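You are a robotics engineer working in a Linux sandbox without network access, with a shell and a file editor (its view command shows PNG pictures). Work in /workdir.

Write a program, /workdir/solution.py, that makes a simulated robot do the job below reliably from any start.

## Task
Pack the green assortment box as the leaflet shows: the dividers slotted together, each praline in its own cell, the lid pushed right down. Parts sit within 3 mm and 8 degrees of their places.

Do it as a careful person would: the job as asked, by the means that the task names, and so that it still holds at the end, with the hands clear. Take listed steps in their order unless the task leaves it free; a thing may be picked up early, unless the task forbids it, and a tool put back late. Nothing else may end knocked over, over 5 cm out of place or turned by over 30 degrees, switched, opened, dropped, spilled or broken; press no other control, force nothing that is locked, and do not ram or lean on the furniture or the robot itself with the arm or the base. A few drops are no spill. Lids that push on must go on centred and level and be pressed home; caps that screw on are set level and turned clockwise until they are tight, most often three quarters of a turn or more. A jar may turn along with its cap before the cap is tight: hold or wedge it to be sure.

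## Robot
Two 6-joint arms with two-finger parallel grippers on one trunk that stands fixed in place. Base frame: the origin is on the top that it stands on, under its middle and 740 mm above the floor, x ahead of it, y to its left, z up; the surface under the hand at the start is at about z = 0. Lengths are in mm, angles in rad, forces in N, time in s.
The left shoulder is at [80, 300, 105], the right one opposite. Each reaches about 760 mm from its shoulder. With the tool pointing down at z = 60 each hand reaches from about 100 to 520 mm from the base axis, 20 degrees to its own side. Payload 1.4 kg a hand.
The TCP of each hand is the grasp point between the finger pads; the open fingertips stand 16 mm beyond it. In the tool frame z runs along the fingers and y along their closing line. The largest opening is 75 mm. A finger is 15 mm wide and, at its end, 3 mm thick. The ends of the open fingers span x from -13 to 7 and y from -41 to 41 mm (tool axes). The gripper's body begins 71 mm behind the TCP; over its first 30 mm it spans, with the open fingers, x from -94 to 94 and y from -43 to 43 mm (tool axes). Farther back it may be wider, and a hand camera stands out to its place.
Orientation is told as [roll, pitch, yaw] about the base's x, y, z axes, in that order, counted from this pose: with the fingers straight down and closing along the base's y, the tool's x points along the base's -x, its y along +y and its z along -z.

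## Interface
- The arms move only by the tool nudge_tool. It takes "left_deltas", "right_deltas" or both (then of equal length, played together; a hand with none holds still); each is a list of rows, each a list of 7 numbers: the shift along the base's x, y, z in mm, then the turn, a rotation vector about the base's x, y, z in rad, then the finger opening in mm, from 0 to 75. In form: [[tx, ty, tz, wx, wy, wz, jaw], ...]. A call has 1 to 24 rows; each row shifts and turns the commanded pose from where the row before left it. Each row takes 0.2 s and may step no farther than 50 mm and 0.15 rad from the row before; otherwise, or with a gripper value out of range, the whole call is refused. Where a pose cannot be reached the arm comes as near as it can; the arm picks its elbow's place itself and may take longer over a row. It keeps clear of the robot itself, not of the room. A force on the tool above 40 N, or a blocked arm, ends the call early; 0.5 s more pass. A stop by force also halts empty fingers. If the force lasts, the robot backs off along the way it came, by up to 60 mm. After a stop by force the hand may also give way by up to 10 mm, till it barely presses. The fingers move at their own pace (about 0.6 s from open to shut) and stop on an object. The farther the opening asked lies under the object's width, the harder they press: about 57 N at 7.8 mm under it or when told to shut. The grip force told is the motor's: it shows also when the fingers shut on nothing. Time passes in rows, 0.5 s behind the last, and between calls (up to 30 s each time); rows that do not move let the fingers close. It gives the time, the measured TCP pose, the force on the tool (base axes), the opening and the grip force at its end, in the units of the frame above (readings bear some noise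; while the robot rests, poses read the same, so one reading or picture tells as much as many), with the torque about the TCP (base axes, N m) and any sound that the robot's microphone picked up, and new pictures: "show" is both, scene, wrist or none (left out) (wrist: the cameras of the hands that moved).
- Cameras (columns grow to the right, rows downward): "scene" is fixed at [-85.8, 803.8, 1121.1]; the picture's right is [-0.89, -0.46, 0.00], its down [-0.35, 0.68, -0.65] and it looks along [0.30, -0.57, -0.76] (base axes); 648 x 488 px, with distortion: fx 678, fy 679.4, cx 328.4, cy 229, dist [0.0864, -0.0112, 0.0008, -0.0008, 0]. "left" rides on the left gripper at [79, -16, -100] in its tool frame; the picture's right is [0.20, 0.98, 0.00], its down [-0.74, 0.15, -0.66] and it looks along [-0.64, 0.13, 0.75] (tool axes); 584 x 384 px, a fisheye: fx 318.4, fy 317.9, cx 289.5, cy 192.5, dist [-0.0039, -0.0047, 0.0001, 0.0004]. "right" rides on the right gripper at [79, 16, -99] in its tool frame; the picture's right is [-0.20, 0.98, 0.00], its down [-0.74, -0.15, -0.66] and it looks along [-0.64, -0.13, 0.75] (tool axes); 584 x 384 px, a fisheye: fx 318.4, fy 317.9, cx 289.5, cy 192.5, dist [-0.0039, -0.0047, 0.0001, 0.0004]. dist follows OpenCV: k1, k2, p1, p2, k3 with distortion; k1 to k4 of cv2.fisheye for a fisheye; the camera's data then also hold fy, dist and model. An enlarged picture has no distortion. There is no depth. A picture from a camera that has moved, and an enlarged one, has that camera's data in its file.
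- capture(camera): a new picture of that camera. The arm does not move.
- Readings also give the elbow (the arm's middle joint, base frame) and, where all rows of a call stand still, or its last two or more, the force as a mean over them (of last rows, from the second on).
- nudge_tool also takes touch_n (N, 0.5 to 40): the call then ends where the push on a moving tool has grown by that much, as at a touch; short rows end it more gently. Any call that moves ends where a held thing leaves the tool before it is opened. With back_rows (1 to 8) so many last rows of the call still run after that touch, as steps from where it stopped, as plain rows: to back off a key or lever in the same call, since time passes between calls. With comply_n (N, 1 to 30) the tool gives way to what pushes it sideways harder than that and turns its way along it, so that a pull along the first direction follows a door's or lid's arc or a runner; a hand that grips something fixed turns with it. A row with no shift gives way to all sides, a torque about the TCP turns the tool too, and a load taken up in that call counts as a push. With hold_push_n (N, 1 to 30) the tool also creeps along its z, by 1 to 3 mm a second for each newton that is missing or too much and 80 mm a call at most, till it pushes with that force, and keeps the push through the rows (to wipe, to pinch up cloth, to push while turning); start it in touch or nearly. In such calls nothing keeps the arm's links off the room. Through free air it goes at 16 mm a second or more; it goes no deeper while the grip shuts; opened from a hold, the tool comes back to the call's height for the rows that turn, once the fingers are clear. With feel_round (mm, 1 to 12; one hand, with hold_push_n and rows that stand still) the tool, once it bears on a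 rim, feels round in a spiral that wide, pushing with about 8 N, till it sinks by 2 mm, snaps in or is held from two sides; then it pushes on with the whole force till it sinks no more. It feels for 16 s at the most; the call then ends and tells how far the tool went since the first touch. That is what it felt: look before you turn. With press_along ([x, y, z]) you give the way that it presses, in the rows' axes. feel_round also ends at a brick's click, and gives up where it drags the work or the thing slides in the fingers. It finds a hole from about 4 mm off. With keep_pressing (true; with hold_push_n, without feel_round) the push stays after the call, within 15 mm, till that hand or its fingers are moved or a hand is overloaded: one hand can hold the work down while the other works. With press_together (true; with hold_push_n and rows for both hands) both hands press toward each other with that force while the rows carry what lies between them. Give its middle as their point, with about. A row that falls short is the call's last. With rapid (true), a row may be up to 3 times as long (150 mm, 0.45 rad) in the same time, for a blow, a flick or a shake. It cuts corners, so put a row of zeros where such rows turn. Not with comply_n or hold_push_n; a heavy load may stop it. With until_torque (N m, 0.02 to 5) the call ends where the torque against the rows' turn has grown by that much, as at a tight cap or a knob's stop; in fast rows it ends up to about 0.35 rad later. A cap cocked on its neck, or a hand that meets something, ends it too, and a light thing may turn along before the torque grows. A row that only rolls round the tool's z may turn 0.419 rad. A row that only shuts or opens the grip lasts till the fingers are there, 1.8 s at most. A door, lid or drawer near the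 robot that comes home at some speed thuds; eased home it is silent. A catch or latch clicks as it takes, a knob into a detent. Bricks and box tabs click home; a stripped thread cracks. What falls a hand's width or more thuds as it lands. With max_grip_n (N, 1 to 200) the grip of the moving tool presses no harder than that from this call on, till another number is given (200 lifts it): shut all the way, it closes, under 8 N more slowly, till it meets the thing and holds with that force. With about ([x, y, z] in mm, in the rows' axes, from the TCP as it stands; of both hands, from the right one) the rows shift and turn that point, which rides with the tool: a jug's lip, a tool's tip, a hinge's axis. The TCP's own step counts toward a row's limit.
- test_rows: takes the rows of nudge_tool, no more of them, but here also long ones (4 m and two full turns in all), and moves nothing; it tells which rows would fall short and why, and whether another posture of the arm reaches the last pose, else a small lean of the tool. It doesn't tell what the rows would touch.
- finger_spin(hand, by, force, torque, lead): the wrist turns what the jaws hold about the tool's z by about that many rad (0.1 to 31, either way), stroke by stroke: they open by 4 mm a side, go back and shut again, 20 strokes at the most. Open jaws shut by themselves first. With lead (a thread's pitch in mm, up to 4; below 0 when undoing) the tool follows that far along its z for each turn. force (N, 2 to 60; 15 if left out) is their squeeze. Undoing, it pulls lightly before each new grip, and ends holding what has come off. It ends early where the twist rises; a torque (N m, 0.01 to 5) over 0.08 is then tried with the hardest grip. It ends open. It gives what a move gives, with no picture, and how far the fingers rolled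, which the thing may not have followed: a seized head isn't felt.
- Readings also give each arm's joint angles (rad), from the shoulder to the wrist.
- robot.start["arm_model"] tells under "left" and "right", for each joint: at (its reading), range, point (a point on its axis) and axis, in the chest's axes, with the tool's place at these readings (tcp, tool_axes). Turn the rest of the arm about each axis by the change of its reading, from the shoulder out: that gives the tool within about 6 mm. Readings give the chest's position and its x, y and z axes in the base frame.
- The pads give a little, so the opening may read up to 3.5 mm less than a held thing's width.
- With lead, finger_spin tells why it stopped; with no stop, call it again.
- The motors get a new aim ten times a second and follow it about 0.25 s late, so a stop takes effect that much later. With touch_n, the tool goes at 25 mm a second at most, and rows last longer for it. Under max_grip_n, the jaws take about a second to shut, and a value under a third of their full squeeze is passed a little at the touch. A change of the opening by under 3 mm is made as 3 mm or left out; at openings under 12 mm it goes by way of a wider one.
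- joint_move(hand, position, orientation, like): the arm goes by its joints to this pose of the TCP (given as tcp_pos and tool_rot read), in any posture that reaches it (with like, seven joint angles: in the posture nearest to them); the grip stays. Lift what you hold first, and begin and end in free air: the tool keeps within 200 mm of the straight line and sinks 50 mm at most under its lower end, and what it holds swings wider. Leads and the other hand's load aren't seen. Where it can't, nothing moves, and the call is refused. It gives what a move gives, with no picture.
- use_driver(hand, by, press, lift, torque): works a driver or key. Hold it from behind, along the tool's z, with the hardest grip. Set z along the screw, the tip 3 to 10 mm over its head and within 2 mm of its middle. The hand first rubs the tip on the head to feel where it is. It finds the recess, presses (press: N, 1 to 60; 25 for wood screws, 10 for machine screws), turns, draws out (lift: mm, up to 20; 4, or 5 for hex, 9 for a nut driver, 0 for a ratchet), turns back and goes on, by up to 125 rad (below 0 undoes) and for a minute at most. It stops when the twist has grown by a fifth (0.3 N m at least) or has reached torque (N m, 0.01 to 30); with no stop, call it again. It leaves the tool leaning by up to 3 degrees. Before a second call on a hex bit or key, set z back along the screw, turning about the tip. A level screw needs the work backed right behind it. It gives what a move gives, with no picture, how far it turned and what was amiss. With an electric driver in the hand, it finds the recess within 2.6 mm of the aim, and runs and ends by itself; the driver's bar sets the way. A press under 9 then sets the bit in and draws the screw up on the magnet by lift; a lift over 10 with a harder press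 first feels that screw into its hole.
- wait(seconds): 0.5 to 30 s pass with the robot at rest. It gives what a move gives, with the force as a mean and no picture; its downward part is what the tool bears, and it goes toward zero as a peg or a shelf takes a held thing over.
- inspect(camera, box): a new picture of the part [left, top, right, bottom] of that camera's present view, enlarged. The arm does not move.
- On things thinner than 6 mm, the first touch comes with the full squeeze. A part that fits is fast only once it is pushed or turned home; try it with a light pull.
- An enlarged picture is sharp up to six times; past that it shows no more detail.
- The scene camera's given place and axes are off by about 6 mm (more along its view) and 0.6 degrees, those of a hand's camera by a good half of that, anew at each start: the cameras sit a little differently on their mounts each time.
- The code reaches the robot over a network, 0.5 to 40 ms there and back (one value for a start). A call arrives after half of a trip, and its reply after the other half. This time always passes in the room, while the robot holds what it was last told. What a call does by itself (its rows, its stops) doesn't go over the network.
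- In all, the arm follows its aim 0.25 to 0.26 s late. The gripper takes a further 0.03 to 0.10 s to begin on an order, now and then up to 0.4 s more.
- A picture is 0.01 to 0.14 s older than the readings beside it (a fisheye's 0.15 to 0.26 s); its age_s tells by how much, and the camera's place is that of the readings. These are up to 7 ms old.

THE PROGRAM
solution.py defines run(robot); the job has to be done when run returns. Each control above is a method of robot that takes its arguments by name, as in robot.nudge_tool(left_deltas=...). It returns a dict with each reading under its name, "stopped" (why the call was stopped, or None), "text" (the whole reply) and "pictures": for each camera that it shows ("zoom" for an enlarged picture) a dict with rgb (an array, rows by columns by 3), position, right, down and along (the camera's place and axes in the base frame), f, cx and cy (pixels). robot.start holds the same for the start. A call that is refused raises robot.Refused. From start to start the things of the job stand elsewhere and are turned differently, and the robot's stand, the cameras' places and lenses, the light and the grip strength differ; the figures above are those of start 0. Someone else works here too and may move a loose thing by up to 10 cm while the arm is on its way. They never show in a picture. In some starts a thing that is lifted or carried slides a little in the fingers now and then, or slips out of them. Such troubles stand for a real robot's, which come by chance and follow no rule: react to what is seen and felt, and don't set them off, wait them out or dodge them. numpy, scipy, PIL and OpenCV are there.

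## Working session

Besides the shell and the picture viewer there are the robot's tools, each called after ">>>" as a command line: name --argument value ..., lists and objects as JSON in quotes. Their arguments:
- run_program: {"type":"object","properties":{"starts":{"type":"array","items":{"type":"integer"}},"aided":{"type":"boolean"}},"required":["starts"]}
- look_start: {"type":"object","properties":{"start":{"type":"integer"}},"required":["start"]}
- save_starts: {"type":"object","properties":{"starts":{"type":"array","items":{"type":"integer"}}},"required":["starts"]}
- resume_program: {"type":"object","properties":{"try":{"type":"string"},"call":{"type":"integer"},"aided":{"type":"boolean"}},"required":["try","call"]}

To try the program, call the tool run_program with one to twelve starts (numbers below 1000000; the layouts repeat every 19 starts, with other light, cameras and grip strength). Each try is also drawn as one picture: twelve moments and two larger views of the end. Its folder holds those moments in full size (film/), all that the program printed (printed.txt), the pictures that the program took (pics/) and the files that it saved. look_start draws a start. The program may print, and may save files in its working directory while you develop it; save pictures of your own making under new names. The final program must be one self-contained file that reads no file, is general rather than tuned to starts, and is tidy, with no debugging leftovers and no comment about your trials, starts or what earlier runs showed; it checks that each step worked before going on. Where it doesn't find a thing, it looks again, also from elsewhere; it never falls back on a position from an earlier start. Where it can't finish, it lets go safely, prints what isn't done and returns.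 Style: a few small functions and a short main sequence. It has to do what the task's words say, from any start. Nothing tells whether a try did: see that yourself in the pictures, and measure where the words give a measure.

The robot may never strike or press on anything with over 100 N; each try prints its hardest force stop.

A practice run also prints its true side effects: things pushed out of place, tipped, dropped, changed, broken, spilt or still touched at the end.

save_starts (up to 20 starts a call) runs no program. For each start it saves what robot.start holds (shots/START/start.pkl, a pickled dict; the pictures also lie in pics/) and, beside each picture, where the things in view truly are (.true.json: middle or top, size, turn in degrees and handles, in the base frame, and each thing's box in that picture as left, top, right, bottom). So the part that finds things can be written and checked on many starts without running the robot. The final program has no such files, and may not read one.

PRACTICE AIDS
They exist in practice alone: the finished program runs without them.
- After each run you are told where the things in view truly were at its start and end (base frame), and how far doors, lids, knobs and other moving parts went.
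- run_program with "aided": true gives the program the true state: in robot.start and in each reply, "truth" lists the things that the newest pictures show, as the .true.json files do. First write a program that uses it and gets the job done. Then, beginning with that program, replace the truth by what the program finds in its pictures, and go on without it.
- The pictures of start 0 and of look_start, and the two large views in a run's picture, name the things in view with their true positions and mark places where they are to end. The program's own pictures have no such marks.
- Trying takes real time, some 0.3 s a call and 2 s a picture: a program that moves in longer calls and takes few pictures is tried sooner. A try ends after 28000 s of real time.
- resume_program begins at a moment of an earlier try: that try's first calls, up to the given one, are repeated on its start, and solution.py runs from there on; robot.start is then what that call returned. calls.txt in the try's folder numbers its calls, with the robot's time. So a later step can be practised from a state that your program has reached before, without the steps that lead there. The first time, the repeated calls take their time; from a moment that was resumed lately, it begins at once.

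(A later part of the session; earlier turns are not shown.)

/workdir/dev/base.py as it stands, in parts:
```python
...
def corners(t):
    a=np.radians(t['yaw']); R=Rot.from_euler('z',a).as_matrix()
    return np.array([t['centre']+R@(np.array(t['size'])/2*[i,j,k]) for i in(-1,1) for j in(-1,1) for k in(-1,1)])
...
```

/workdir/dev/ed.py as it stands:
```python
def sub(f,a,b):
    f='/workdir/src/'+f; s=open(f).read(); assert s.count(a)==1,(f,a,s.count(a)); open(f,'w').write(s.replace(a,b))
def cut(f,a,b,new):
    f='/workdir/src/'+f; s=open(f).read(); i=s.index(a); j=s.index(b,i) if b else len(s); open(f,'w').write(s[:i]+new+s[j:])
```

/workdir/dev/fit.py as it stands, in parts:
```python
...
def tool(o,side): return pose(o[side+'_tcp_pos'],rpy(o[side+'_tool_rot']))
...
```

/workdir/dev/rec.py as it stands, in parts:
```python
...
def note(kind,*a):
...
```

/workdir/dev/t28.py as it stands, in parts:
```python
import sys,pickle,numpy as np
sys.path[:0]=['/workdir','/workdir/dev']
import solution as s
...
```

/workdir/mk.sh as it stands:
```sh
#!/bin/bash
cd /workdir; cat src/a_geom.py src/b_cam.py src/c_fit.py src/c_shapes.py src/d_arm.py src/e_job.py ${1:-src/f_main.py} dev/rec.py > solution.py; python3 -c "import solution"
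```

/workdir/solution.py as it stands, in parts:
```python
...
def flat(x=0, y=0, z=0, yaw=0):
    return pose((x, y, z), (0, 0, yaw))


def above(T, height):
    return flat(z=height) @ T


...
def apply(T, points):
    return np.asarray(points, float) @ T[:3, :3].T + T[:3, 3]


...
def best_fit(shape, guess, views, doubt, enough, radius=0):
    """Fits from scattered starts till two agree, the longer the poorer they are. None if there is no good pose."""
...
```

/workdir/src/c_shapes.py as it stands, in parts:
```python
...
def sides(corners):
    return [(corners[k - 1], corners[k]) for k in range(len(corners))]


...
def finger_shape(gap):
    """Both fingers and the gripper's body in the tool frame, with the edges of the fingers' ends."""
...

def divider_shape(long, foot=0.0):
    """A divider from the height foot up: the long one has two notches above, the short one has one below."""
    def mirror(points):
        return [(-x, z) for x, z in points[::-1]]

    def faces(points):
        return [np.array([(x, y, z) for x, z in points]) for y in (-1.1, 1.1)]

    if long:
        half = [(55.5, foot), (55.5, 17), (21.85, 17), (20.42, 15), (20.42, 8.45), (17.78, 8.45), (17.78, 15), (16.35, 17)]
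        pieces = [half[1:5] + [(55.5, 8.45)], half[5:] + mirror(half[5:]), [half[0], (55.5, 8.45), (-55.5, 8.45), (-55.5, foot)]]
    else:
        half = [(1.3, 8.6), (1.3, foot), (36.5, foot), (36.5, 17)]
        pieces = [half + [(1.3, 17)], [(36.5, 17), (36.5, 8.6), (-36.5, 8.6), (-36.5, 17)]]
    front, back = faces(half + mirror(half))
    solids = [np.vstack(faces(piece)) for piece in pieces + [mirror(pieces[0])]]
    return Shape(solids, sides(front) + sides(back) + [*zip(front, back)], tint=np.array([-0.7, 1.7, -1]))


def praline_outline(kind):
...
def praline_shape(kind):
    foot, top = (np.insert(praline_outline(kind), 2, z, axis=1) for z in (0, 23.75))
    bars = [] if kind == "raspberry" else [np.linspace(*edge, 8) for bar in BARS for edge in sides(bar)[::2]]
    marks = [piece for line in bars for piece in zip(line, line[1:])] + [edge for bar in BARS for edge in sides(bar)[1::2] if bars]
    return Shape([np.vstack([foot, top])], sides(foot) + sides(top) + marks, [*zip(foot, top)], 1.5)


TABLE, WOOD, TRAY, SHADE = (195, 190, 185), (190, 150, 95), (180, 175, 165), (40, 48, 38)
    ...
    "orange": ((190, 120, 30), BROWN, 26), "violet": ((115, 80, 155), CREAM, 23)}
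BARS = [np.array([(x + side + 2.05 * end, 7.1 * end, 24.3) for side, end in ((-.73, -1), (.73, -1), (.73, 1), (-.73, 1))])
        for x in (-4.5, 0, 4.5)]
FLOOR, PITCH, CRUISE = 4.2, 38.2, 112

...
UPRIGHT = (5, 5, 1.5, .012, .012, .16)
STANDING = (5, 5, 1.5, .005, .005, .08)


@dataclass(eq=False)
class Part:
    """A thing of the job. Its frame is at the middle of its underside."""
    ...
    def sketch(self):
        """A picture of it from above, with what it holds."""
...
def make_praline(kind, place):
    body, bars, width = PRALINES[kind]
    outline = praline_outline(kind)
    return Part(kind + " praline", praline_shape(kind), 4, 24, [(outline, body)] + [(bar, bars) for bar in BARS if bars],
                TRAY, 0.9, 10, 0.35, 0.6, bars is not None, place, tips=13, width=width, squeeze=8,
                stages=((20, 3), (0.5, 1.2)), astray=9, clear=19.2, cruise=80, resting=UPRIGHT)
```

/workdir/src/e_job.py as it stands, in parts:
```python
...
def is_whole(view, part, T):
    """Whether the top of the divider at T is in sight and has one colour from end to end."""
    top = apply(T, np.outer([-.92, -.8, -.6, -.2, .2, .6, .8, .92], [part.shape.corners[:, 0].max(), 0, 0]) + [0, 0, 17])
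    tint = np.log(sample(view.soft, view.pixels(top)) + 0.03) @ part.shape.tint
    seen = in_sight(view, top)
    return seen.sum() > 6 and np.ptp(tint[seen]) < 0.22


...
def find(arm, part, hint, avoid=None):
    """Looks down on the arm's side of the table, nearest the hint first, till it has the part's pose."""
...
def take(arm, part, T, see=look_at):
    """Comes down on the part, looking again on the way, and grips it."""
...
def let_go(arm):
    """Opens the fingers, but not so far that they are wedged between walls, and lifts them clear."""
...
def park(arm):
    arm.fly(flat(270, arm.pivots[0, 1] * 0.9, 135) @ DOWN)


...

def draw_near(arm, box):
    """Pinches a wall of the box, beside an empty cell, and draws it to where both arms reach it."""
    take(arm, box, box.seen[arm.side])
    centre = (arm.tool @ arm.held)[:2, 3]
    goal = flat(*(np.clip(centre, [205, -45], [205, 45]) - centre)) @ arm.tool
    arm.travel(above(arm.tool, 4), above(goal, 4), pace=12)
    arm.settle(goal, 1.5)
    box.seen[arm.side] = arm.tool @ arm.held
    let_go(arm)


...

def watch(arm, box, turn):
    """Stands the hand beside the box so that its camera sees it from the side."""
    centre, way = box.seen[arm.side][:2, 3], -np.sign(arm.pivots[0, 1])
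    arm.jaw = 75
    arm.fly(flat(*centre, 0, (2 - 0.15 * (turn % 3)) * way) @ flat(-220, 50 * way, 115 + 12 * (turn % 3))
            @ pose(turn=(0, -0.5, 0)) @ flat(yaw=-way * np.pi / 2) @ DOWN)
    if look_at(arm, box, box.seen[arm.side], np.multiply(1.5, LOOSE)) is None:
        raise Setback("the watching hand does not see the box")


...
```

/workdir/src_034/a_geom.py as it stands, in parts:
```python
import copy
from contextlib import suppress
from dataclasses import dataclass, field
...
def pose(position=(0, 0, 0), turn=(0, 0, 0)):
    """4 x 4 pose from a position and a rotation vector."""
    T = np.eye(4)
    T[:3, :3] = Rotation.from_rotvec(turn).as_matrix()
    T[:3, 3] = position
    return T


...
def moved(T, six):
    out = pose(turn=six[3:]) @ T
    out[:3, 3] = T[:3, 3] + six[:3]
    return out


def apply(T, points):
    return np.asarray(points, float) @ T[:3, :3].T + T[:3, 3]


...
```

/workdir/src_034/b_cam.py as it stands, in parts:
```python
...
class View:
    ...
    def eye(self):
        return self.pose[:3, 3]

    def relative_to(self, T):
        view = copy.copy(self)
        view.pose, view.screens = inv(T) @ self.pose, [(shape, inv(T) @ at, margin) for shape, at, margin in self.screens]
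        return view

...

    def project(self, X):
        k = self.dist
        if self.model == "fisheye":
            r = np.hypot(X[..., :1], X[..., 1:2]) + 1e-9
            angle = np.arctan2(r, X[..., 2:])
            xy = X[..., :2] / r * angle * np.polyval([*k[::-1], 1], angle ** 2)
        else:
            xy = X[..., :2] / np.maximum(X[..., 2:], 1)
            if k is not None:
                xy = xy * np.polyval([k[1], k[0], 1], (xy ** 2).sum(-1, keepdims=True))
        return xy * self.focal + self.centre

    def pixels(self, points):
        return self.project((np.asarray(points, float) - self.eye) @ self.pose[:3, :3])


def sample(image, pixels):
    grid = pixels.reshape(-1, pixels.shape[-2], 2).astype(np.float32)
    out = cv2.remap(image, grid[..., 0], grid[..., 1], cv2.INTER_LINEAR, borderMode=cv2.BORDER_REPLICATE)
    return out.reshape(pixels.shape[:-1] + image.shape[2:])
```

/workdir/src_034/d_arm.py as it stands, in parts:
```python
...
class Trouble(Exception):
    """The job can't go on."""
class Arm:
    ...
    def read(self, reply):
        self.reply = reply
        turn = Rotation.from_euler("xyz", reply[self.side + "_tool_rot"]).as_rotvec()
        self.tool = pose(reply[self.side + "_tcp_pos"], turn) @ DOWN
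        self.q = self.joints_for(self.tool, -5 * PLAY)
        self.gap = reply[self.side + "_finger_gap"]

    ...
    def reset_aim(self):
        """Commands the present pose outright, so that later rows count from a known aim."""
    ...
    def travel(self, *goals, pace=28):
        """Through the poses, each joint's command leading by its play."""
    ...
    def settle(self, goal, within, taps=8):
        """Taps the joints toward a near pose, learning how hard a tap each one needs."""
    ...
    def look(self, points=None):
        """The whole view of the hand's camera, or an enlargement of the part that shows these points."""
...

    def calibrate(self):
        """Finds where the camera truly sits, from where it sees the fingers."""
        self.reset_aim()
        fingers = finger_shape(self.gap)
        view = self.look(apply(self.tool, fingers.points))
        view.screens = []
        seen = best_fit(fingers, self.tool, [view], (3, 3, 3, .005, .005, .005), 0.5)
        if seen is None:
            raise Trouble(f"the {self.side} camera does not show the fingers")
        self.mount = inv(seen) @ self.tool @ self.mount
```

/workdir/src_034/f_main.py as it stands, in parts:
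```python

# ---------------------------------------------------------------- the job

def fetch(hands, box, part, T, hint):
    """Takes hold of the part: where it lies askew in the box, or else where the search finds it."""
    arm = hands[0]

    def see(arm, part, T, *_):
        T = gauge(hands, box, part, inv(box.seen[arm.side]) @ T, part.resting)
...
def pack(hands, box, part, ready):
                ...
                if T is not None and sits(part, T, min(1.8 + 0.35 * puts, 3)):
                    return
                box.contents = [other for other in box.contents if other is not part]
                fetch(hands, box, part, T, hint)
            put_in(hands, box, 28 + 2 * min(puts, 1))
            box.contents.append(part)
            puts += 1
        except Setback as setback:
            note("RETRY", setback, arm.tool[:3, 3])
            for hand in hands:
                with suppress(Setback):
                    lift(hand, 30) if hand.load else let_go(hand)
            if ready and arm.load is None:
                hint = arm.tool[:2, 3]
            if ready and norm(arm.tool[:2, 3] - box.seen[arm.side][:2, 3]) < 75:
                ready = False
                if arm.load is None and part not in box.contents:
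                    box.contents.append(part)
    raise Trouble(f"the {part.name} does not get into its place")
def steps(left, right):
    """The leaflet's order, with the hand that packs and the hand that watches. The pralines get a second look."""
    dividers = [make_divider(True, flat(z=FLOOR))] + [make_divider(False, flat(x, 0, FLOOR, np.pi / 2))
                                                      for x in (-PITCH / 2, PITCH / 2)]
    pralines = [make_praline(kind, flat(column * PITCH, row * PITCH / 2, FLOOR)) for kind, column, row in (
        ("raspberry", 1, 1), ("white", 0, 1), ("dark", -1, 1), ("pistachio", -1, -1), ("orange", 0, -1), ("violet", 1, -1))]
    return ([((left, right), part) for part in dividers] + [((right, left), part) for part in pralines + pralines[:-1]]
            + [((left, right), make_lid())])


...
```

```bash
cd /workdir && cp -r src src_042 && python3 - <<'E'
import sys; sys.path.insert(0,'dev')
from ed import sub,cut
cut('d_arm.py','    def calibrate(self):',None,'''    def calibrate(self):
        """Finds where the camera truly sits, from where it sees the fingers."""
        self.reset_aim()
        for _ in range(3):
            fingers = finger_shape(self.gap)
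            view = self.look(apply(self.tool, fingers.points))
            view.screens = []
            seen = best_fit(fingers, self.tool, [view], MOUNTED, 0.5, 18)
            if seen is not None:
                self.mount = inv(seen) @ self.tool @ self.mount
                return
            self.travel(flat(-60) @ self.tool)
        raise Trouble(f"the {self.side} camera does not show the fingers")
''')
sub('c_shapes.py','STANDING = (5, 5, 1.5, .005, .005, .08)\n','STANDING = (5, 5, 1.5, .005, .005, .08)\nMOUNTED = (5, 5, 5, .005, .005, .005)\n')
cut('e_job.py','def draw_near(arm, box):','def watch(','''def spot_box(hands, box, hint):
    """Each free hand finds the box. For a loaded hand it has moved as it has for the other one."""
    before = dict(box.seen)
    for arm in hands:
        park(arm)
    for arm in hands:
        if arm.load is None:
            hint = find(arm, box, hint)[:2, 3]
            park(arm)
    if hands[0].load:
        loaded, free = (arm.side for arm in hands)
        box.seen[loaded] = before[loaded] @ inv(before[free]) @ box.seen[free]


def draw_near(arm, box):
    """Pinches a wall of the box and draws it to where both arms reach it. Returns that spot."""
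    take(arm, box, box.seen[arm.side])
    centre = (arm.tool @ arm.held)[:2, 3]
    spot = np.clip(centre, [205, -38], [205, 38])
    goal = flat(*(spot - centre)) @ arm.tool
    arm.travel(above(arm.tool, 4), above(goal, 4), pace=12)
    arm.settle(goal, 1.5)
    let_go(arm)
    return spot


def locate_box(hands, box):
    """Finds the box, and draws it nearer, by a wall beside an empty cell, if one of the arms can't work at it."""
    box.grips = [(x, y, yaw) for x in (0, -PITCH, PITCH) for y in (38.6, -38.6) for yaw in (0, np.pi)
                 if all(norm(part.place[:2, 3] - (x, y)) > 25 for part in box.contents) and (x == 0 or box.contents)]
    hint = box.seen.get(hands[0].side, flat(260))[:2, 3]
    for limit in (412 if box.contents else 392, 412, np.inf):
        spot_box(hands, box, hint)
        reach = {arm: arm.reach(box.seen[arm.side][:2, 3]) for arm in hands}
        if max(reach.values()) < limit or not box.grips:
            return
        hint = draw_near(min((arm for arm in hands if arm.load is None), key=reach.get), box)


''')
E
./mk.sh && grep -n "def spot_box\|MOUNTED" solution.py; grep -n "moved(\|\.dist\|self.model" solution.py
```

```text
411:MOUNTED = (5, 5, 5, .005, .005, .005)
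689:            seen = best_fit(fingers, self.tool, [view], MOUNTED, 0.5, 18)
859:def spot_box(hands, box, hint):
44:def moved(T, six):
83:        self.model, self.dist = picture.get("model"), picture.get("dist")
104:        k = self.dist
105:        if self.model == "fisheye":
```

```bash
cd /workdir && python3 - <<'E'
import pickle
L=pickle.load(open('runs/042_start62/log.pkl','rb'))
for n in ('inspect','capture'):
    p=[o for m,k,o in L if m==n][0]['pictures']
    for k,v in p.items(): print(n,k,{a:b for a,b in v.items() if a in('model','dist','fy','f')})
E
python3 - <<'E'
import sys; sys.path.insert(0,'/workdir/dev')
from ed import sub,cut
cut('a_geom.py','def moved(T, six):','def apply(','')
sub('a_geom.py','import copy\n','''"""Packs the assortment box: three dividers, six pralines, the lid.

The arms' readings are too coarse for these fits, so every move is closed through the hand cameras: the known
shape of each thing is fitted to the edges in the pictures. One hand carries a part while the other watches the
box from the side, and the part is lowered in stages, each one checked in both pictures.
"""
import copy
''')
cut('b_cam.py','    def project(self, X):','def sample(','''    def pixels(self, points):
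        X = (np.asarray(points, float) - self.eye) @ self.pose[:3, :3]
        if self.fisheye is None:
            return X[..., :2] / np.maximum(X[..., 2:], 1) * self.focal + self.centre
        radius = np.hypot(X[..., :1], X[..., 1:2]) + 1e-9
        angle = np.arctan2(radius, X[..., 2:])
        return X[..., :2] / radius * angle * np.polyval([*self.fisheye[::-1], 1], angle ** 2) * self.focal + self.centre


''')
sub('b_cam.py','''        self.model, self.dist = picture.get("model"), picture.get("dist")\n''','''        self.fisheye = picture["dist"] if picture.get("model") == "fisheye" else None\n''')
sub('f_main.py','''            note("RETRY", setback, arm.tool[:3, 3])\n''','''            note("RETRY", setback, arm.tool[:3, 3])\n            print(f"Trying the {part.name} again, since {setback}.")\n''')
E
cd /workdir; grep -n "\.project\|\.rgb" src/*.py dev/rec.py; cat > fin.sh <<'E'
#!/bin/bash
cd /workdir; cat src/a_geom.py src/b_cam.py src/c_fit.py src/c_shapes.py src/d_arm.py src/e_job.py src/f_main.py | grep -v '^ *note(' > ${1:-solution.py}
E
chmod +x fin.sh; ./fin.sh tmp/final.py; python3 -m pyflakes tmp/final.py 2>&1 | head; awk 'length>120{print FILENAME": "FNR": "length}' src/*.py; python3 - <<'E'
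import ast,re,collections
s=open('/workdir/tmp/final.py').read(); t=ast.parse(s)
names=[]
for n in ast.walk(t):
    if isinstance(n,(ast.FunctionDef,ast.ClassDef)): names.append(n.name)
    elif isinstance(n,ast.Name) and isinstance(n.ctx,ast.Store): names.append(n.id)
    elif isinstance(n,ast.Attribute) and isinstance(n.ctx,ast.Store): names.append(n.attr)
    elif isinstance(n,ast.alias): names.append(n.asname or n.name)
print([x for x in set(names) if len(re.findall(r'\b'+x+r'\b',s))<2]); print(len(s.split('\n')))
for f in ast.walk(t):
    if isinstance(f,ast.FunctionDef):
        st={n.id for n in ast.walk(f) if isinstance(n,ast.Name) and isinstance(n.ctx,ast.Store)}|{a.arg for a in f.args.args}
        ld={n.id for n in ast.walk(f) if isinstance(n,ast.Name) and isinstance(n.ctx,ast.Load)}
        if st-ld-{'_'}: print(f.name,st-ld)
E
```

```text
inspect zoom {'f': 442.2}
capture left {'f': 318.4, 'fy': 317.9, 'dist': array([-0.0039, -0.0047,  0.0001,  0.0004]), 'model': 'fisheye'}
src/b_cam.py:9:        self.rgb = picture["rgb"]
src/b_cam.py:15:        self.size = np.array(self.rgb.shape[1::-1])
src/b_cam.py:16:        self.soft = cv2.GaussianBlur(self.rgb.astype(np.float32) / 255, (0, 0), 0.7)
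python3.13: No module named pyflakes
src/b_cam.py: 25: 122
src/c_shapes.py: 57: 123
src/c_shapes.py: 58: 129
src/c_shapes.py: 90: 131
src/c_shapes.py: 100: 122
src/c_shapes.py: 190: 121
src/e_job.py: 11: 121
src/f_main.py: 59: 124
['run']
1103
```

```bash
cd /workdir && python3 - <<'E'
import sys; sys.path.insert(0,'/workdir/dev')
from ed import sub,cut
sub('b_cam.py','''        self.rgb = picture["rgb"]\n''','')
sub('b_cam.py','np.array(self.rgb.shape[1::-1])','np.array(picture["rgb"].shape[1::-1])')
sub('b_cam.py','self.rgb.astype(np.float32)','picture["rgb"].astype(np.float32)')
sub('b_cam.py','''        view.pose, view.screens = inv(T) @ self.pose, [(shape, inv(T) @ at, margin) for shape, at, margin in self.screens]
''','''        view.pose = inv(T) @ self.pose
        view.screens = [(shape, inv(T) @ at, margin) for shape, at, margin in self.screens]
''')
sub('c_shapes.py','''        half = [(55.5, foot), (55.5, 17), (21.85, 17), (20.42, 15), (20.42, 8.45), (17.78, 8.45), (17.78, 15), (16.35, 17)]
        pieces = [half[1:5] + [(55.5, 8.45)], half[5:] + mirror(half[5:]), [half[0], (55.5, 8.45), (-55.5, 8.45), (-55.5, foot)]]
''','''        half = [(55.5, 0), (55.5, 17), (21.85, 17), (20.42, 15), (20.42, 8.45), (17.78, 8.45), (17.78, 15), (16.35, 17)]
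        end = [half[0], (55.5, 8.45)]
        pieces = [half[1:5] + end[1:], half[5:] + mirror(half[5:]), end + mirror(end)]
''')
sub('c_shapes.py','half = [(1.3, 8.6), (1.3, foot), (36.5, foot), (36.5, 17)]','half = [(1.3, 8.6), (1.3, 0), (36.5, 0), (36.5, 17)]')
sub('c_shapes.py','''def divider_shape(long, foot=0.0):
    """A divider from the height foot up: the long one has two notches above, the short one has one below."""''','''def divider_shape(long):
    """The long divider has two notches above, the short one has one below."""''')
sub('c_shapes.py','''    bars = [] if kind == "raspberry" else [np.linspace(*edge, 8) for bar in BARS for edge in sides(bar)[::2]]
    marks = [piece for line in bars for piece in zip(line, line[1:])] + [edge for bar in BARS for edge in sides(bar)[1::2] if bars]
''','''    bars = [] if kind == "raspberry" else BARS
    lines = [np.linspace(*edge, 8) for bar in bars for edge in sides(bar)[::2]]
    marks = [piece for line in lines for piece in zip(line, line[1:])]
    marks += [edge for bar in bars for edge in sides(bar)[1::2]]
''')
sub('c_shapes.py','''BARS = [np.array([(x + side + 2.05 * end, 7.1 * end, 24.3) for side, end in ((-.73, -1), (.73, -1), (.73, 1), (-.73, 1))])
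        for x in (-4.5, 0, 4.5)]
''','''BARS = [np.array([(x + 0.73 * side + 2.05 * end, 7.1 * end, 24.3)
                  for side, end in ((-1, -1), (1, -1), (1, 1), (-1, 1))]) for x in (-4.5, 0, 4.5)]
''')
sub('c_shapes.py','''    outline = praline_outline(kind)
    return Part(kind + " praline", praline_shape(kind), 4, 24, [(outline, body)] + [(bar, bars) for bar in BARS if bars],
                TRAY, 0.9, 10, 0.35, 0.6, bars is not None, place, tips=13, width=width, squeeze=8,
''','''    patches = [(praline_outline(kind), body)] + [(bar, bars) for bar in BARS if bars]
    return Part(kind + " praline", praline_shape(kind), 4, 24, patches, TRAY, 0.9, 10, 0.35, 0.6,
                symmetric=bars is not None, place=place, tips=13, width=width, squeeze=8,
''')
sub('e_job.py','''    top = apply(T, np.outer([-.92, -.8, -.6, -.2, .2, .6, .8, .92], [part.shape.corners[:, 0].max(), 0, 0]) + [0, 0, 17])
''','''    end = [part.shape.corners[:, 0].max(), 0, 0]
    top = apply(T, np.outer([-.92, -.8, -.6, -.2, .2, .6, .8, .92], end) + [0, 0, 17])
''')
sub('f_main.py','''    pralines = [make_praline(kind, flat(column * PITCH, row * PITCH / 2, FLOOR)) for kind, column, row in (
        ("raspberry", 1, 1), ("white", 0, 1), ("dark", -1, 1), ("pistachio", -1, -1), ("orange", 0, -1), ("violet", 1, -1))]
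''','''    pralines = [make_praline(kind, flat(column * PITCH, row * PITCH / 2, FLOOR)) for kind, column, row in CELLS]
''')
sub('f_main.py','''# ---------------------------------------------------------------- the job

''','''# ---------------------------------------------------------------- the job

CELLS = (("raspberry", 1, 1), ("white", 0, 1), ("dark", -1, 1),         # the leaflet's back row,
         ("pistachio", -1, -1), ("orange", 0, -1), ("violet", 1, -1))   # then its front row


''')
E
./mk.sh; awk 'length>120{print FILENAME": "FNR": "length}' src/*.py
cat src_042/{a_geom,b_cam,c_fit,c_shapes}.py > tmp/old_shapes.py; python3 - <<'E'
import sys; sys.path[:0]=['/workdir','/workdir/tmp']
import solution as N, old_shapes as O, numpy as np
for f,a in [('divider_shape',True),('divider_shape',False)]+[('praline_shape',k) for k in O.PRALINES]:
    n,o=getattr(N,f)(a),getattr(O,f)(a)
    print(a,np.allclose(n.points,o.points),np.allclose(n.corners,o.corners),all(np.allclose(x,y) for x,y in zip(n.planes,o.planes)))
for k in O.PRALINES:
    n,o=N.make_praline(k,np.eye(4)),O.make_praline(k,np.eye(4)); print((n.sketch()==o.sketch()).all(),n.symmetric==o.symmetric,end=' ')
E
```

```text
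True True True True
False True True True
dark True True True
white True True True
raspberry True True True
pistachio True True True
orange True True True
violet True True True
True True True True True True True True True True True True 
```

>>> run_program --starts '[66,62,89,90,91,92,93,94,95,96,97,98]' --aided true

```text
start 66: the program ran to its end; ended at 941 s after 873 calls; force stops 0; side effects: none; picture: runs/043_start66/film.png
truly, at the start (base frame, mm): assortment box middle [280.0, -123.0, 11.0], turned 119.0 degrees; long divider middle [284.0, 166.0, 14.0], turned -94.0 degrees; short divider middle [204.0, 172.0, 14.0], turned -94.0 degrees; short divider middle [244.0, 169.0, 14.0], turned -94.0 degrees; dark praline middle [339.0, -345.0, 16.0], turned -62.0 degrees; white praline middle [273.0, -285.0, 16.0], turned -130.0 degrees; raspberry praline middle [339.0, -405.0, 16.0], turned -45.0 degrees; pistachio praline middle [273.0, -405.0, 16.0], turned -96.0 degrees; orange praline middle [339.0, -285.0, 16.0], turned -79.0 degrees; violet praline middle [273.0, -345.0, 16.0], turned -113.0 degrees; assortment box lid middle [383.0, 229.0, 32.0], turned -78.0 degrees; leaflet middle [514.0, -181.0, 133.0], turned -90.0 degrees; praline tray middle [306.0, -345.0, 4.0], turned -90.0 degrees; divider rack middle [279.0, 166.0, 5.0], turned -94.0 degrees
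truly, at the end (base frame, mm): assortment box middle [219.0, -53.0, 11.0], turned 120.0 degrees; long divider middle [219.0, -53.0, 13.0], turned -60.0 degrees; short divider middle [229.0, -70.0, 13.0], turned -147.0 degrees; short divider middle [210.0, -36.0, 13.0], turned -150.0 degrees; dark praline middle [223.0, -96.0, 16.0], turned 120.0 degrees; white praline middle [202.0, -62.0, 16.0], turned -59.0 degrees; raspberry praline middle [183.0, -30.0, 16.0], turned 121.0 degrees; pistachio praline middle [255.0, -76.0, 16.0], turned 120.0 degrees; orange praline middle [236.0, -43.0, 16.0], turned 120.0 degrees; violet praline middle [216.0, -10.0, 16.0], turned -59.0 degrees; assortment box lid middle [219.0, -52.0, 29.0], turned -60.0 degrees; praline tray middle [306.0, -345.0, 4.0], turned -90.0 degrees; divider rack middle [281.0, 166.0, 5.0], turned -94.0 degrees; leaflet middle [514.0, -181.0, 133.0], turned -90.0 degrees
Done: the box is packed and closed.

start 62: the program ran to its end; ended at 880 s after 777 calls; force stops 0; side effects: none; picture: runs/043_start62/film.png
truly, at the start (base frame, mm): assortment box middle [296.0, 121.0, 11.0], turned -51.0 degrees; long divider middle [290.0, 355.0, 14.0], turned -99.0 degrees; short divider middle [211.0, 368.0, 14.0], turned -99.0 degrees; short divider middle [250.0, 362.0, 14.0], turned -99.0 degrees; dark praline middle [339.0, -145.0, 16.0], turned -62.0 degrees; white praline middle [273.0, -85.0, 16.0], turned -130.0 degrees; raspberry praline middle [339.0, -205.0, 16.0], turned -45.0 degrees; pistachio praline middle [273.0, -205.0, 16.0], turned -96.0 degrees; orange praline middle [339.0, -85.0, 16.0], turned -79.0 degrees; violet praline middle [273.0, -145.0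, 16.0], turned -113.0 degrees; assortment box lid middle [396.0, 395.0, 33.0], turned -3.0 degrees; divider rack middle [285.0, 356.0, 5.0], turned -99.0 degrees; praline tray middle [306.0, -145.0, 4.0], turned -90.0 degrees; leaflet middle [531.0, 11.0, 133.0], turned -96.0 degrees
truly, at the end (base frame, mm): assortment box middle [209.0, 45.0, 11.0], turned -50.0 degrees; long divider middle [210.0, 45.0, 13.0], turned 130.0 degrees; short divider middle [222.0, 30.0, 13.0], turned 40.0 degrees; short divider middle [197.0, 59.0, 13.0], turned 39.0 degrees; dark praline middle [220.0, 5.0, 16.0], turned 130.0 degrees; white praline middle [196.0, 33.0, 16.0], turned -51.0 degrees; raspberry praline middle [170.0, 62.0, 16.0], turned 131.0 degrees; pistachio praline middle [248.0, 28.0, 16.0], turned -51.0 degrees; orange praline middle [225.0, 58.0, 16.0], turned -50.0 degrees; violet praline middle [201.0, 88.0, 16.0], turned -50.0 degrees; assortment box lid middle [209.0, 44.0, 29.0], turned -51.0 degrees; divider rack middle [288.0, 355.0, 5.0], turned -99.0 degrees; praline tray middle [306.0, -145.0, 4.0], turned -90.0 degrees; leaflet middle [531.0, 11.0, 133.0], turned -96.0 degrees
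[473] RETRY the pistachio praline no longer lies as it did [ 275.9 -201.7   74.9]
Done: the box is packed and closed.

start 89: the program ran to its end; ended at 1175 s after 951 calls; force stops 0; side effects: none; picture: runs/043_start89/film.png
truly, at the start (base frame, mm): assortment box middle [325.0, 13.0, 11.0], turned 78.0 degrees; long divider middle [314.0, 253.0, 14.0], turned -98.0 degrees; short divider middle [235.0, 264.0, 14.0], turned -98.0 degrees; short divider middle [275.0, 258.0, 14.0], turned -98.0 degrees; dark praline middle [333.0, -242.0, 16.0], turned -69.0 degrees; white praline middle [276.0, -174.0, 16.0], turned -137.0 degrees; raspberry praline middle [326.0, -301.0, 16.0], turned -52.0 degrees; pistachio praline middle [260.0, -293.0, 16.0], turned -103.0 degrees; orange praline middle [341.0, -182.0, 16.0], turned -86.0 degrees; violet praline middle [268.0, -233.0, 16.0], turned -120.0 degrees; assortment box lid middle [385.0, 175.0, 33.0], turned -84.0 degrees; divider rack middle [309.0, 254.0, 5.0], turned -98.0 degrees; praline tray middle [301.0, -237.0, 4.0], turned -97.0 degrees; leaflet middle [570.0, -76.0, 133.0], turned -93.0 degrees
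truly, at the end (base frame, mm): assortment box middle [194.0, 14.0, 11.0], turned 78.0 degrees; long divider middle [194.0, 14.0, 13.0], turned -102.0 degrees; short divider middle [190.0, -5.0, 13.0], turned -11.0 degrees; short divider middle [198.0, 33.0, 13.0], turned -13.0 degrees; dark praline middle [167.0, -18.0, 16.0], turned 79.0 degrees; white praline middle [175.0, 18.0, 16.0], turned -101.0 degrees; raspberry praline middle [184.0, 55.0, 16.0], turned 79.0 degrees; pistachio praline middle [205.0, -27.0, 16.0], turned -102.0 degrees; orange praline middle [211.0, 9.0, 16.0], turned -102.0 degrees; violet praline middle [222.0, 47.0, 16.0], turned -102.0 degrees; assortment box lid middle [183.0, 24.0, 44.0], turned -104.0 degrees; divider rack middle [307.0, 254.0, 5.0], turned -98.0 degrees; praline tray middle [301.0, -237.0, 4.0], turned -97.0 degrees; leaflet middle [570.0, -76.0, 133.0], turned -93.0 degrees
]
[808] RETRY the cameras don't show the lid over the box [231.3  60.  119.3]
[830] RETRY the cameras don't show the lid over the box [246.1  52.8 126. ]
[852] RETRY the cameras don't show the lid over the box [261.1  45.8 135.4]
[874] RETRY the cameras don't show the lid over the box [274.3  38.  145.7]
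[895] RETRY the cameras don't show the lid over the box [288.4  28.6 154.1]
[916] RETRY the cameras don't show the lid over the box [302.5  26.4 165. ]
[937] RETRY the cameras don't show the lid over the box [313.   15.4 178.2]
Stopped, since the lid does not get into its place. Not done: lid.

start 90: the program ran to its end; ended at 761 s after 693 calls; force stops 0; side effects: none; picture: runs/043_start90/film.png
truly, at the start (base frame, mm): assortment box middle [227.0, 57.0, 11.0], turned 171.0 degrees; long divider middle [296.0, 286.0, 14.0], turned -70.0 degrees; short divider middle [221.0, 259.0, 14.0], turned -70.0 degrees; short divider middle [259.0, 272.0, 14.0], turned -70.0 degrees; dark praline middle [338.0, -241.0, 16.0], turned -63.0 degrees; white praline middle [273.0, -181.0, 16.0], turned -131.0 degrees; raspberry praline middle [338.0, -301.0, 16.0], turned -46.0 degrees; pistachio praline middle [272.0, -301.0, 16.0], turned -97.0 degrees; orange praline middle [339.0, -181.0, 16.0], turned -80.0 degrees; violet praline middle [273.0, -241.0, 16.0], turned -114.0 degrees; assortment box lid middle [354.0, 306.0, 35.0], turned -70.0 degrees; divider rack middle [292.0, 284.0, 5.0], turned -70.0 degrees; praline tray middle [305.0, -241.0, 4.0], turned -91.0 degrees; leaflet middle [544.0, -122.0, 133.0], turned -82.0 degrees
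truly, at the end (base frame, mm): assortment box middle [226.0, 57.0, 11.0], turned 171.0 degrees; long divider middle [226.0, 57.0, 13.0], turned -9.0 degrees; short divider middle [245.0, 54.0, 13.0], turned -99.0 degrees; short divider middle [207.0, 60.0, 13.0], turned -99.0 degrees; dark praline middle [190.0, 82.0, 16.0], turned -8.0 degrees; white praline middle [229.0, 76.0, 16.0], turned 170.0 degrees; raspberry praline middle [265.0, 70.0, 16.0], turned -9.0 degrees; pistachio praline middle [184.0, 44.0, 16.0], turned 171.0 degrees; orange praline middle [222.0, 38.0, 16.0], turned 171.0 degrees; violet praline middle [259.0, 31.0, 16.0], turned 172.0 degrees; assortment box lid middle [225.0, 57.0, 29.0], turned -9.0 degrees; divider rack middle [292.0, 284.0, 5.0], turned -70.0 degrees; praline tray middle [305.0, -241.0, 4.0], turned -91.0 degrees; leaflet middle [544.0, -122.0, 133.0], turned -82.0 degrees
Done: the box is packed and closed.

start 91: the program ran to its end; ended at 762 s after 743 calls; force stops 0; side effects: none; picture: runs/043_start91/film.png
truly, at the start (base frame, mm): assortment box middle [258.0, 35.0, 11.0], turned 5.0 degrees; long divider middle [306.0, 239.0, 14.0], turned -101.0 degrees; short divider middle [227.0, 254.0, 14.0], turned -101.0 degrees; short divider middle [266.0, 246.0, 14.0], turned -101.0 degrees; dark praline middle [339.0, -245.0, 16.0], turned -62.0 degrees; white praline middle [273.0, -185.0, 16.0], turned -130.0 degrees; raspberry praline middle [339.0, -305.0, 16.0], turned -45.0 degrees; pistachio praline middle [273.0, -305.0, 16.0], turned -96.0 degrees; orange praline middle [339.0, -185.0, 16.0], turned -79.0 degrees; violet praline middle [273.0, -245.0, 16.0], turned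 -113.0 degrees; assortment box lid middle [390.0, 200.0, 35.0], turned 67.0 degrees; divider rack middle [301.0, 240.0, 5.0], turned -101.0 degrees; praline tray middle [306.0, -245.0, 4.0], turned -90.0 degrees; leaflet middle [569.0, -39.0, 133.0], turned -90.0 degrees
truly, at the end (base frame, mm): assortment box middle [259.0, 32.0, 11.0], turned 5.0 degrees; long divider middle [259.0, 32.0, 13.0], turned 5.0 degrees; short divider middle [241.0, 31.0, 13.0], turned -85.0 degrees; short divider middle [279.0, 34.0, 13.0], turned -85.0 degrees; dark praline middle [220.0, 48.0, 16.0], turned 6.0 degrees; white praline middle [256.0, 51.0, 16.0], turned -176.0 degrees; raspberry praline middle [295.0, 54.0, 16.0], turned 4.0 degrees; pistachio praline middle [222.0, 10.0, 16.0], turned -175.0 degrees; orange praline middle [260.0, 15.0, 16.0], turned -175.0 degrees; violet praline middle [300.0, 15.0, 16.0], turned -176.0 degrees; assortment box lid middle [259.0, 32.0, 29.0], turned 5.0 degrees; divider rack middle [304.0, 239.0, 5.0], turned -100.0 degrees; praline tray middle [306.0, -245.0, 4.0], turned -90.0 degrees; leaflet middle [569.0, -39.0, 133.0], turned -90.0 degrees
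Done: the box is packed and closed.

start 92: the program ran to its end; ended at 783 s after 678 calls; force stops 0; side effects: none; picture: runs/043_start92/film.png
truly, at the start (base frame, mm): assortment box middle [305.0, 144.0, 11.0], turned -19.0 degrees; long divider middle [291.0, 386.0, 14.0], turned -79.0 degrees; short divider middle [213.0, 370.0, 14.0], turned -79.0 degrees; short divider middle [252.0, 378.0, 14.0], turned -79.0 degrees; dark praline middle [339.0, -145.0, 16.0], turned -62.0 degrees; white praline middle [273.0, -85.0, 16.0], turned -130.0 degrees; raspberry praline middle [339.0, -205.0, 16.0], turned -45.0 degrees; pistachio praline middle [273.0, -205.0, 16.0], turned -96.0 degrees; orange praline middle [339.0, -85.0, 16.0], turned -79.0 degrees; violet praline middle [273.0, -145.0, 16.0], turned -113.0 degrees; assortment box lid middle [351.0, 398.0, 35.0], turned -79.0 degrees; divider rack middle [286.0, 385.0, 5.0], turned -79.0 degrees; praline tray middle [306.0, -145.0, 4.0], turned -90.0 degrees; leaflet middle [573.0, 101.0, 133.0], turned -97.0 degrees
truly, at the end (base frame, mm): assortment box middle [204.0, 30.0, 11.0], turned -19.0 degrees; long divider middle [204.0, 30.0, 13.0], turned 161.0 degrees; short divider middle [222.0, 24.0, 13.0], turned 72.0 degrees; short divider middle [186.0, 36.0, 13.0], turned 72.0 degrees; dark praline middle [234.0, -2.0, 16.0], turned 163.0 degrees; white praline middle [198.0, 11.0, 16.0], turned 161.0 degrees; raspberry praline middle [162.0, 23.0, 16.0], turned 160.0 degrees; pistachio praline middle [245.0, 36.0, 16.0], turned 162.0 degrees; orange praline middle [210.0, 47.0, 16.0], turned 162.0 degrees; violet praline middle [174.0, 60.0, 16.0], turned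 -18.0 degrees; assortment box lid middle [204.0, 30.0, 29.0], turned 162.0 degrees; divider rack middle [285.0, 385.0, 5.0], turned -79.0 degrees; praline tray middle [306.0, -145.0, 4.0], turned -90.0 degrees; leaflet middle [573.0, 101.0, 133.0], turned -97.0 degrees
Done: the box is packed and closed.

start 93: the program ran to its end; ended at 751 s after 693 calls; force stops 0; side effects: none; picture: runs/043_start93/film.png
truly, at the start (base frame, mm): assortment box middle [218.0, 38.0, 11.0], turned -129.0 degrees; long divider middle [296.0, 260.0, 14.0], turned -114.0 degrees; short divider middle [223.0, 293.0, 14.0], turned -114.0 degrees; short divider middle [260.0, 277.0, 14.0], turned -114.0 degrees; dark praline middle [335.0, -254.0, 16.0], turned -64.0 degrees; white praline middle [271.0, -192.0, 16.0], turned -132.0 degrees; raspberry praline middle [332.0, -314.0, 16.0], turned -47.0 degrees; pistachio praline middle [267.0, -312.0, 16.0], turned -98.0 degrees; orange praline middle [337.0, -195.0, 16.0], turned -81.0 degrees; violet praline middle [269.0, -252.0, 16.0], turned -115.0 degrees; assortment box lid middle [352.0, 235.0, 35.0], turned -114.0 degrees; divider rack middle [292.0, 262.0, 5.0], turned -114.0 degrees; praline tray middle [302.0, -253.0, 4.0], turned -92.0 degrees; leaflet middle [557.0, -84.0, 133.0], turned -93.0 degrees
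truly, at the end (base frame, mm): assortment box middle [218.0, 38.0, 11.0], turned -130.0 degrees; long divider middle [218.0, 38.0, 13.0], turned 50.0 degrees; short divider middle [206.0, 24.0, 13.0], turned 141.0 degrees; short divider middle [230.0, 53.0, 13.0], turned 141.0 degrees; dark praline middle [179.0, 21.0, 16.0], turned 51.0 degrees; white praline middle [204.0, 50.0, 16.0], turned -129.0 degrees; raspberry praline middle [228.0, 80.0, 16.0], turned 52.0 degrees; pistachio praline middle [209.0, -4.0, 16.0], turned -130.0 degrees; orange praline middle [232.0, 26.0, 16.0], turned -129.0 degrees; violet praline middle [258.0, 55.0, 16.0], turned -130.0 degrees; assortment box lid middle [218.0, 38.0, 29.0], turned 50.0 degrees; divider rack middle [293.0, 262.0, 5.0], turned -114.0 degrees; praline tray middle [302.0, -253.0, 4.0], turned -92.0 degrees; leaflet middle [557.0, -84.0, 133.0], turned -93.0 degrees
[469] RETRY the orange praline no longer lies as it did [ 331.1 -203.1   75.2]
Done: the box is packed and closed.

start 94: the program ran to its end; ended at 1803 s after 2231 calls; force stops 0; side effects: none; picture: runs/043_start94/film.png
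truly, at the start (base frame, mm): assortment box middle [292.0, -5.0, 11.0], turned -129.0 degrees; long divider middle [295.0, 292.0, 14.0], turned -96.0 degrees; short divider middle [215.0, 301.0, 14.0], turned -96.0 degrees; short divider middle [255.0, 296.0, 14.0], turned -96.0 degrees; dark praline middle [339.0, -245.0, 16.0], turned -62.0 degrees; white praline middle [273.0, -185.0, 16.0], turned -130.0 degrees; raspberry praline middle [339.0, -305.0, 16.0], turned -45.0 degrees; pistachio praline middle [273.0, -305.0, 16.0], turned -96.0 degrees; orange praline middle [339.0, -185.0, 16.0], turned -79.0 degrees; violet praline middle [273.0, -245.0, 16.0], turned -113.0 degrees; assortment box lid middle [401.0, 371.0, 30.0], turned 144.0 degrees; divider rack middle [290.0, 293.0, 5.0], turned -96.0 degrees; praline tray middle [306.0, -245.0, 4.0], turned -90.0 degrees; leaflet middle [521.0, -62.0, 133.0], turned -85.0 degrees
truly, at the end (base frame, mm): assortment box middle [207.0, -5.0, 11.0], turned -129.0 degrees; long divider middle [207.0, -5.0, 13.0], turned 51.0 degrees; short divider middle [195.0, -19.0, 13.0], turned 141.0 degrees; short divider middle [219.0, 10.0, 13.0], turned 141.0 degrees; dark praline middle [339.0, -245.0, 16.0], turned -62.0 degrees; white praline middle [273.0, -185.0, 16.0], turned -130.0 degrees; raspberry praline middle [339.0, -304.0, 16.0], turned -45.0 degrees; pistachio praline middle [273.0, -305.0, 16.0], turned -96.0 degrees; orange praline middle [339.0, -185.0, 16.0], turned -79.0 degrees; violet praline middle [273.0, -245.0, 16.0], turned -113.0 degrees; assortment box lid middle [401.0, 371.0, 30.0], turned 144.0 degrees; divider rack middle [289.0, 293.0, 5.0], turned -96.0 degrees; praline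 tray middle [306.0, -245.0, 4.0], turned -90.0 degrees; leaflet middle [521.0, -62.0, 133.0], turned -85.0 degrees
line does not go in [211.4  48.6  58.6]
[1277] RETRY the raspberry praline does not go in [212.   36.1  72.5]
[1497] RETRY the raspberry praline does not go in [208.3  28.5  85.7]
[1646] RETRY the raspberry praline does not go in [213.4  48.5  64.7]
[1865] RETRY the raspberry praline does not go in [210.5  38.6  75.3]
[2085] RETRY the raspberry praline does not go in [208.6  32.2  81.6]
[2215] RETRY the raspberry praline does not go in [212.9  48.1  63.9]
Stopped, since the raspberry praline does not get into its place. Not done: raspberry praline, white praline, dark praline, pistachio pralin

start 95: the program ran to its end; ended at 864 s after 748 calls; force stops 0; side effects: none; picture: runs/043_start95/film.png
truly, at the start (base frame, mm): assortment box middle [309.0, -24.0, 11.0], turned -22.0 degrees; long divider middle [286.0, 320.0, 14.0], turned -85.0 degrees; short divider middle [206.0, 313.0, 14.0], turned -85.0 degrees; short divider middle [246.0, 316.0, 14.0], turned -85.0 degrees; dark praline middle [339.0, -233.0, 16.0], turned -62.0 degrees; white praline middle [273.0, -173.0, 16.0], turned -130.0 degrees; raspberry praline middle [338.0, -293.0, 16.0], turned -45.0 degrees; pistachio praline middle [272.0, -293.0, 16.0], turned -96.0 degrees; orange praline middle [339.0, -173.0, 16.0], turned -79.0 degrees; violet praline middle [273.0, -233.0, 16.0], turned -113.0 degrees; assortment box lid middle [366.0, 378.0, 33.0], turned 8.0 degrees; praline tray middle [306.0, -233.0, 4.0], turned -90.0 degrees; divider rack middle [281.0, 319.0, 5.0], turned -85.0 degrees; leaflet middle [569.0, -24.0, 133.0], turned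 -100.0 degrees
truly, at the end (base frame, mm): assortment box middle [200.0, -24.0, 11.0], turned -21.0 degrees; long divider middle [200.0, -24.0, 13.0], turned 159.0 degrees; short divider middle [218.0, -31.0, 13.0], turned 69.0 degrees; short divider middle [182.0, -16.0, 13.0], turned 69.0 degrees; dark praline middle [228.0, -56.0, 16.0], turned -20.0 degrees; white praline middle [194.0, -41.0, 16.0], turned 159.0 degrees; raspberry praline middle [158.0, -28.0, 16.0], turned 157.0 degrees; pistachio praline middle [242.0, -20.0, 16.0], turned 160.0 degrees; orange praline middle [208.0, -7.0, 16.0], turned 159.0 degrees; violet praline middle [172.0, 7.0, 16.0], turned -21.0 degrees; assortment box lid middle [200.0, -24.0, 29.0], turned -21.0 degrees; divider rack middle [281.0, 319.0, 5.0], turned -85.0 degrees; praline tray middle [306.0, -233.0, 4.0], turned -90.0 degrees; leaflet middle [569.0, -24.0, 133.0], turned -100.0 degrees
Done: the box is packed and closed.

start 96: the program ran to its end; ended at 816 s after 715 calls; force stops 0; side effects: none; picture: runs/043_start96/film.png
truly, at the start (base frame, mm): assortment box middle [268.0, 1.0, 11.0], turned 126.0 degrees; long divider middle [311.0, 286.0, 14.0], turned -106.0 degrees; short divider middle [234.0, 308.0, 14.0], turned -106.0 degrees; short divider middle [273.0, 297.0, 14.0], turned -106.0 degrees; dark praline middle [327.0, -233.0, 16.0], turned -72.0 degrees; white praline middle [272.0, -163.0, 16.0], turned -140.0 degrees; raspberry praline middle [316.0, -292.0, 16.0], turned -55.0 degrees; pistachio praline middle [251.0, -281.0, 16.0], turned -106.0 degrees; orange praline middle [337.0, -174.0, 16.0], turned -89.0 degrees; violet praline middle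 [262.0, -222.0, 16.0], turned -123.0 degrees; assortment box lid middle [425.0, 353.0, 32.0], turned 76.0 degrees; divider rack middle [306.0, 287.0, 5.0], turned -106.0 degrees; praline tray middle [294.0, -227.0, 4.0], turned -100.0 degrees; leaflet middle [546.0, -66.0, 133.0], turned -82.0 degrees
truly, at the end (base frame, mm): assortment box middle [269.0, 2.0, 11.0], turned 126.0 degrees; long divider middle [269.0, 3.0, 13.0], turned 126.0 degrees; short divider middle [280.0, -13.0, 13.0], turned 36.0 degrees; short divider middle [258.0, 18.0, 13.0], turned 36.0 degrees; dark praline middle [276.0, -40.0, 16.0], turned 126.0 degrees; white praline middle [253.0, -9.0, 16.0], turned -55.0 degrees; raspberry praline middle [231.0, 23.0, 16.0], turned 124.0 degrees; pistachio praline middle [307.0, -17.0, 16.0], turned -54.0 degrees; orange praline middle [285.0, 14.0, 16.0], turned -54.0 degrees; violet praline middle [262.0, 44.0, 16.0], turned -53.0 degrees; assortment box lid middle [270.0, 2.0, 29.0], turned -54.0 degrees; divider rack middle [305.0, 288.0, 5.0], turned -106.0 degrees; praline tray middle [294.0, -227.0, 4.0], turned -100.0 degrees; leaflet middle [546.0, -66.0, 133.0], turned -82.0 degrees
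Done: the box is packed and closed.

start 97: the program ran to its end; ended at 1343 s after 1276 calls; force stops 1, the hardest at 40 N; side effects: none; picture: runs/043_start97/film.png
truly, at the start (base frame, mm): assortment box middle [243.0, -128.0, 11.0], turned -69.0 degrees; long divider middle [261.0, 175.0, 14.0], turned -94.0 degrees; short divider middle [181.0, 180.0, 14.0], turned -94.0 degrees; short divider middle [221.0, 177.0, 14.0], turned -94.0 degrees; dark praline middle [289.0, -335.0, 16.0], turned -61.0 degrees; white praline middle [222.0, -276.0, 16.0], turned -129.0 degrees; raspberry praline middle [290.0, -395.0, 16.0], turned -44.0 degrees; pistachio praline middle [224.0, -396.0, 16.0], turned -95.0 degrees; orange praline middle [288.0, -275.0, 16.0], turned -78.0 degrees; violet praline middle [224.0, -336.0, 16.0], turned -112.0 degrees; assortment box lid middle [340.0, 111.0, 33.0], turned -103.0 degrees; praline tray middle [256.0, -335.0, 4.0], turned -89.0 degrees; leaflet middle [522.0, -119.0, 133.0], turned -86.0 degrees; divider rack middle [256.0, 175.0, 5.0], turned -94.0 degrees
truly, at the end (base frame, mm): assortment box middle [202.0, -39.0, 11.0], turned -69.0 degrees; long divider middle [201.0, -39.0, 13.0], turned -68.0 degrees; short divider middle [209.0, -56.0, 13.0], turned 22.0 degrees; short divider middle [194.0, -21.0, 13.0], turned 21.0 degrees; dark praline middle [199.0, -81.0, 16.0], turned 110.0 degrees; white praline middle [184.0, -46.0, 16.0], turned -71.0 degrees; raspberry praline middle [171.0, -10.0, 16.0], turned 110.0 degrees; pistachio praline middle [233.0, -69.0, 16.0], turned 112.0 degrees; orange praline middle [220.0, -33.0, 16.0], turned 114.0 degrees; violet praline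 middle [207.0, 3.0, 16.0], turned -69.0 degrees; assortment box lid middle [201.0, -39.0, 29.0], turned -69.0 degrees; praline tray middle [256.0, -335.0, 4.0], turned -89.0 degrees; divider rack middle [256.0, 175.0, 5.0], turned -94.0 degrees; leaflet middle [522.0, -119.0, 133.0], turned -86.0 degrees
[247] RETRY the long divider does not go in [204.8 -32.3  51.5]
[424] RETRY the long divider does not go in [200.9 -32.8  45.8]
Done: the box is packed and closed.

start 98: the program ran to its end; ended at 813 s after 755 calls; force stops 0; side effects: none; picture: runs/043_start98/film.png
truly, at the start (base frame, mm): assortment box middle [278.0, -2.0, 11.0], turned -70.0 degrees; long divider middle [283.0, 239.0, 14.0], turned -73.0 degrees; short divider middle [245.0, 228.0, 14.0], turned -73.0 degrees; dark praline middle [333.0, -239.0, 16.0], turned -68.0 degrees; white praline middle [273.0, -173.0, 16.0], turned -136.0 degrees; raspberry praline middle [327.0, -299.0, 16.0], turned -51.0 degrees; pistachio praline middle [261.0, -293.0, 16.0], turned -102.0 degrees; orange praline middle [339.0, -180.0, 16.0], turned -85.0 degrees; violet praline middle [268.0, -233.0, 16.0], turned -119.0 degrees; assortment box lid middle [342.0, 257.0, 35.0], turned -73.0 degrees; praline tray middle [300.0, -236.0, 4.0], turned -96.0 degrees; divider rack middle [278.0, 238.0, 5.0], turned -73.0 degrees; leaflet middle [524.0, -21.0, 133.0], turned -90.0 degrees
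truly, at the end (base frame, mm): assortment box middle [277.0, -2.0, 11.0], turned -70.0 degrees; long divider middle [277.0, -2.0, 13.0], turned -70.0 degrees; short divider middle [284.0, -19.0, 13.0], turned 20.0 degrees; short divider middle [271.0, 17.0, 13.0], turned 20.0 degrees; dark praline middle [273.0, -45.0, 16.0], turned 110.0 degrees; white praline middle [260.0, -9.0, 16.0], turned -70.0 degrees; raspberry praline middle [247.0, 27.0, 16.0], turned 111.0 degrees; pistachio praline middle [308.0, -31.0, 16.0], turned -70.0 degrees; orange praline middle [295.0, 4.0, 16.0], turned -70.0 degrees; violet praline middle [282.0, 40.0, 16.0], turned -69.0 degrees; assortment box lid middle [277.0, -2.0, 29.0], turned -70.0 degrees; divider rack middle [279.0, 238.0, 5.0], turned -74.0 degrees; praline tray middle [300.0, -236.0, 4.0], turned -96.0 degrees; leaflet middle [524.0, -21.0, 133.0], turned -90.0 degrees
Done: the box is packed and closed.
```

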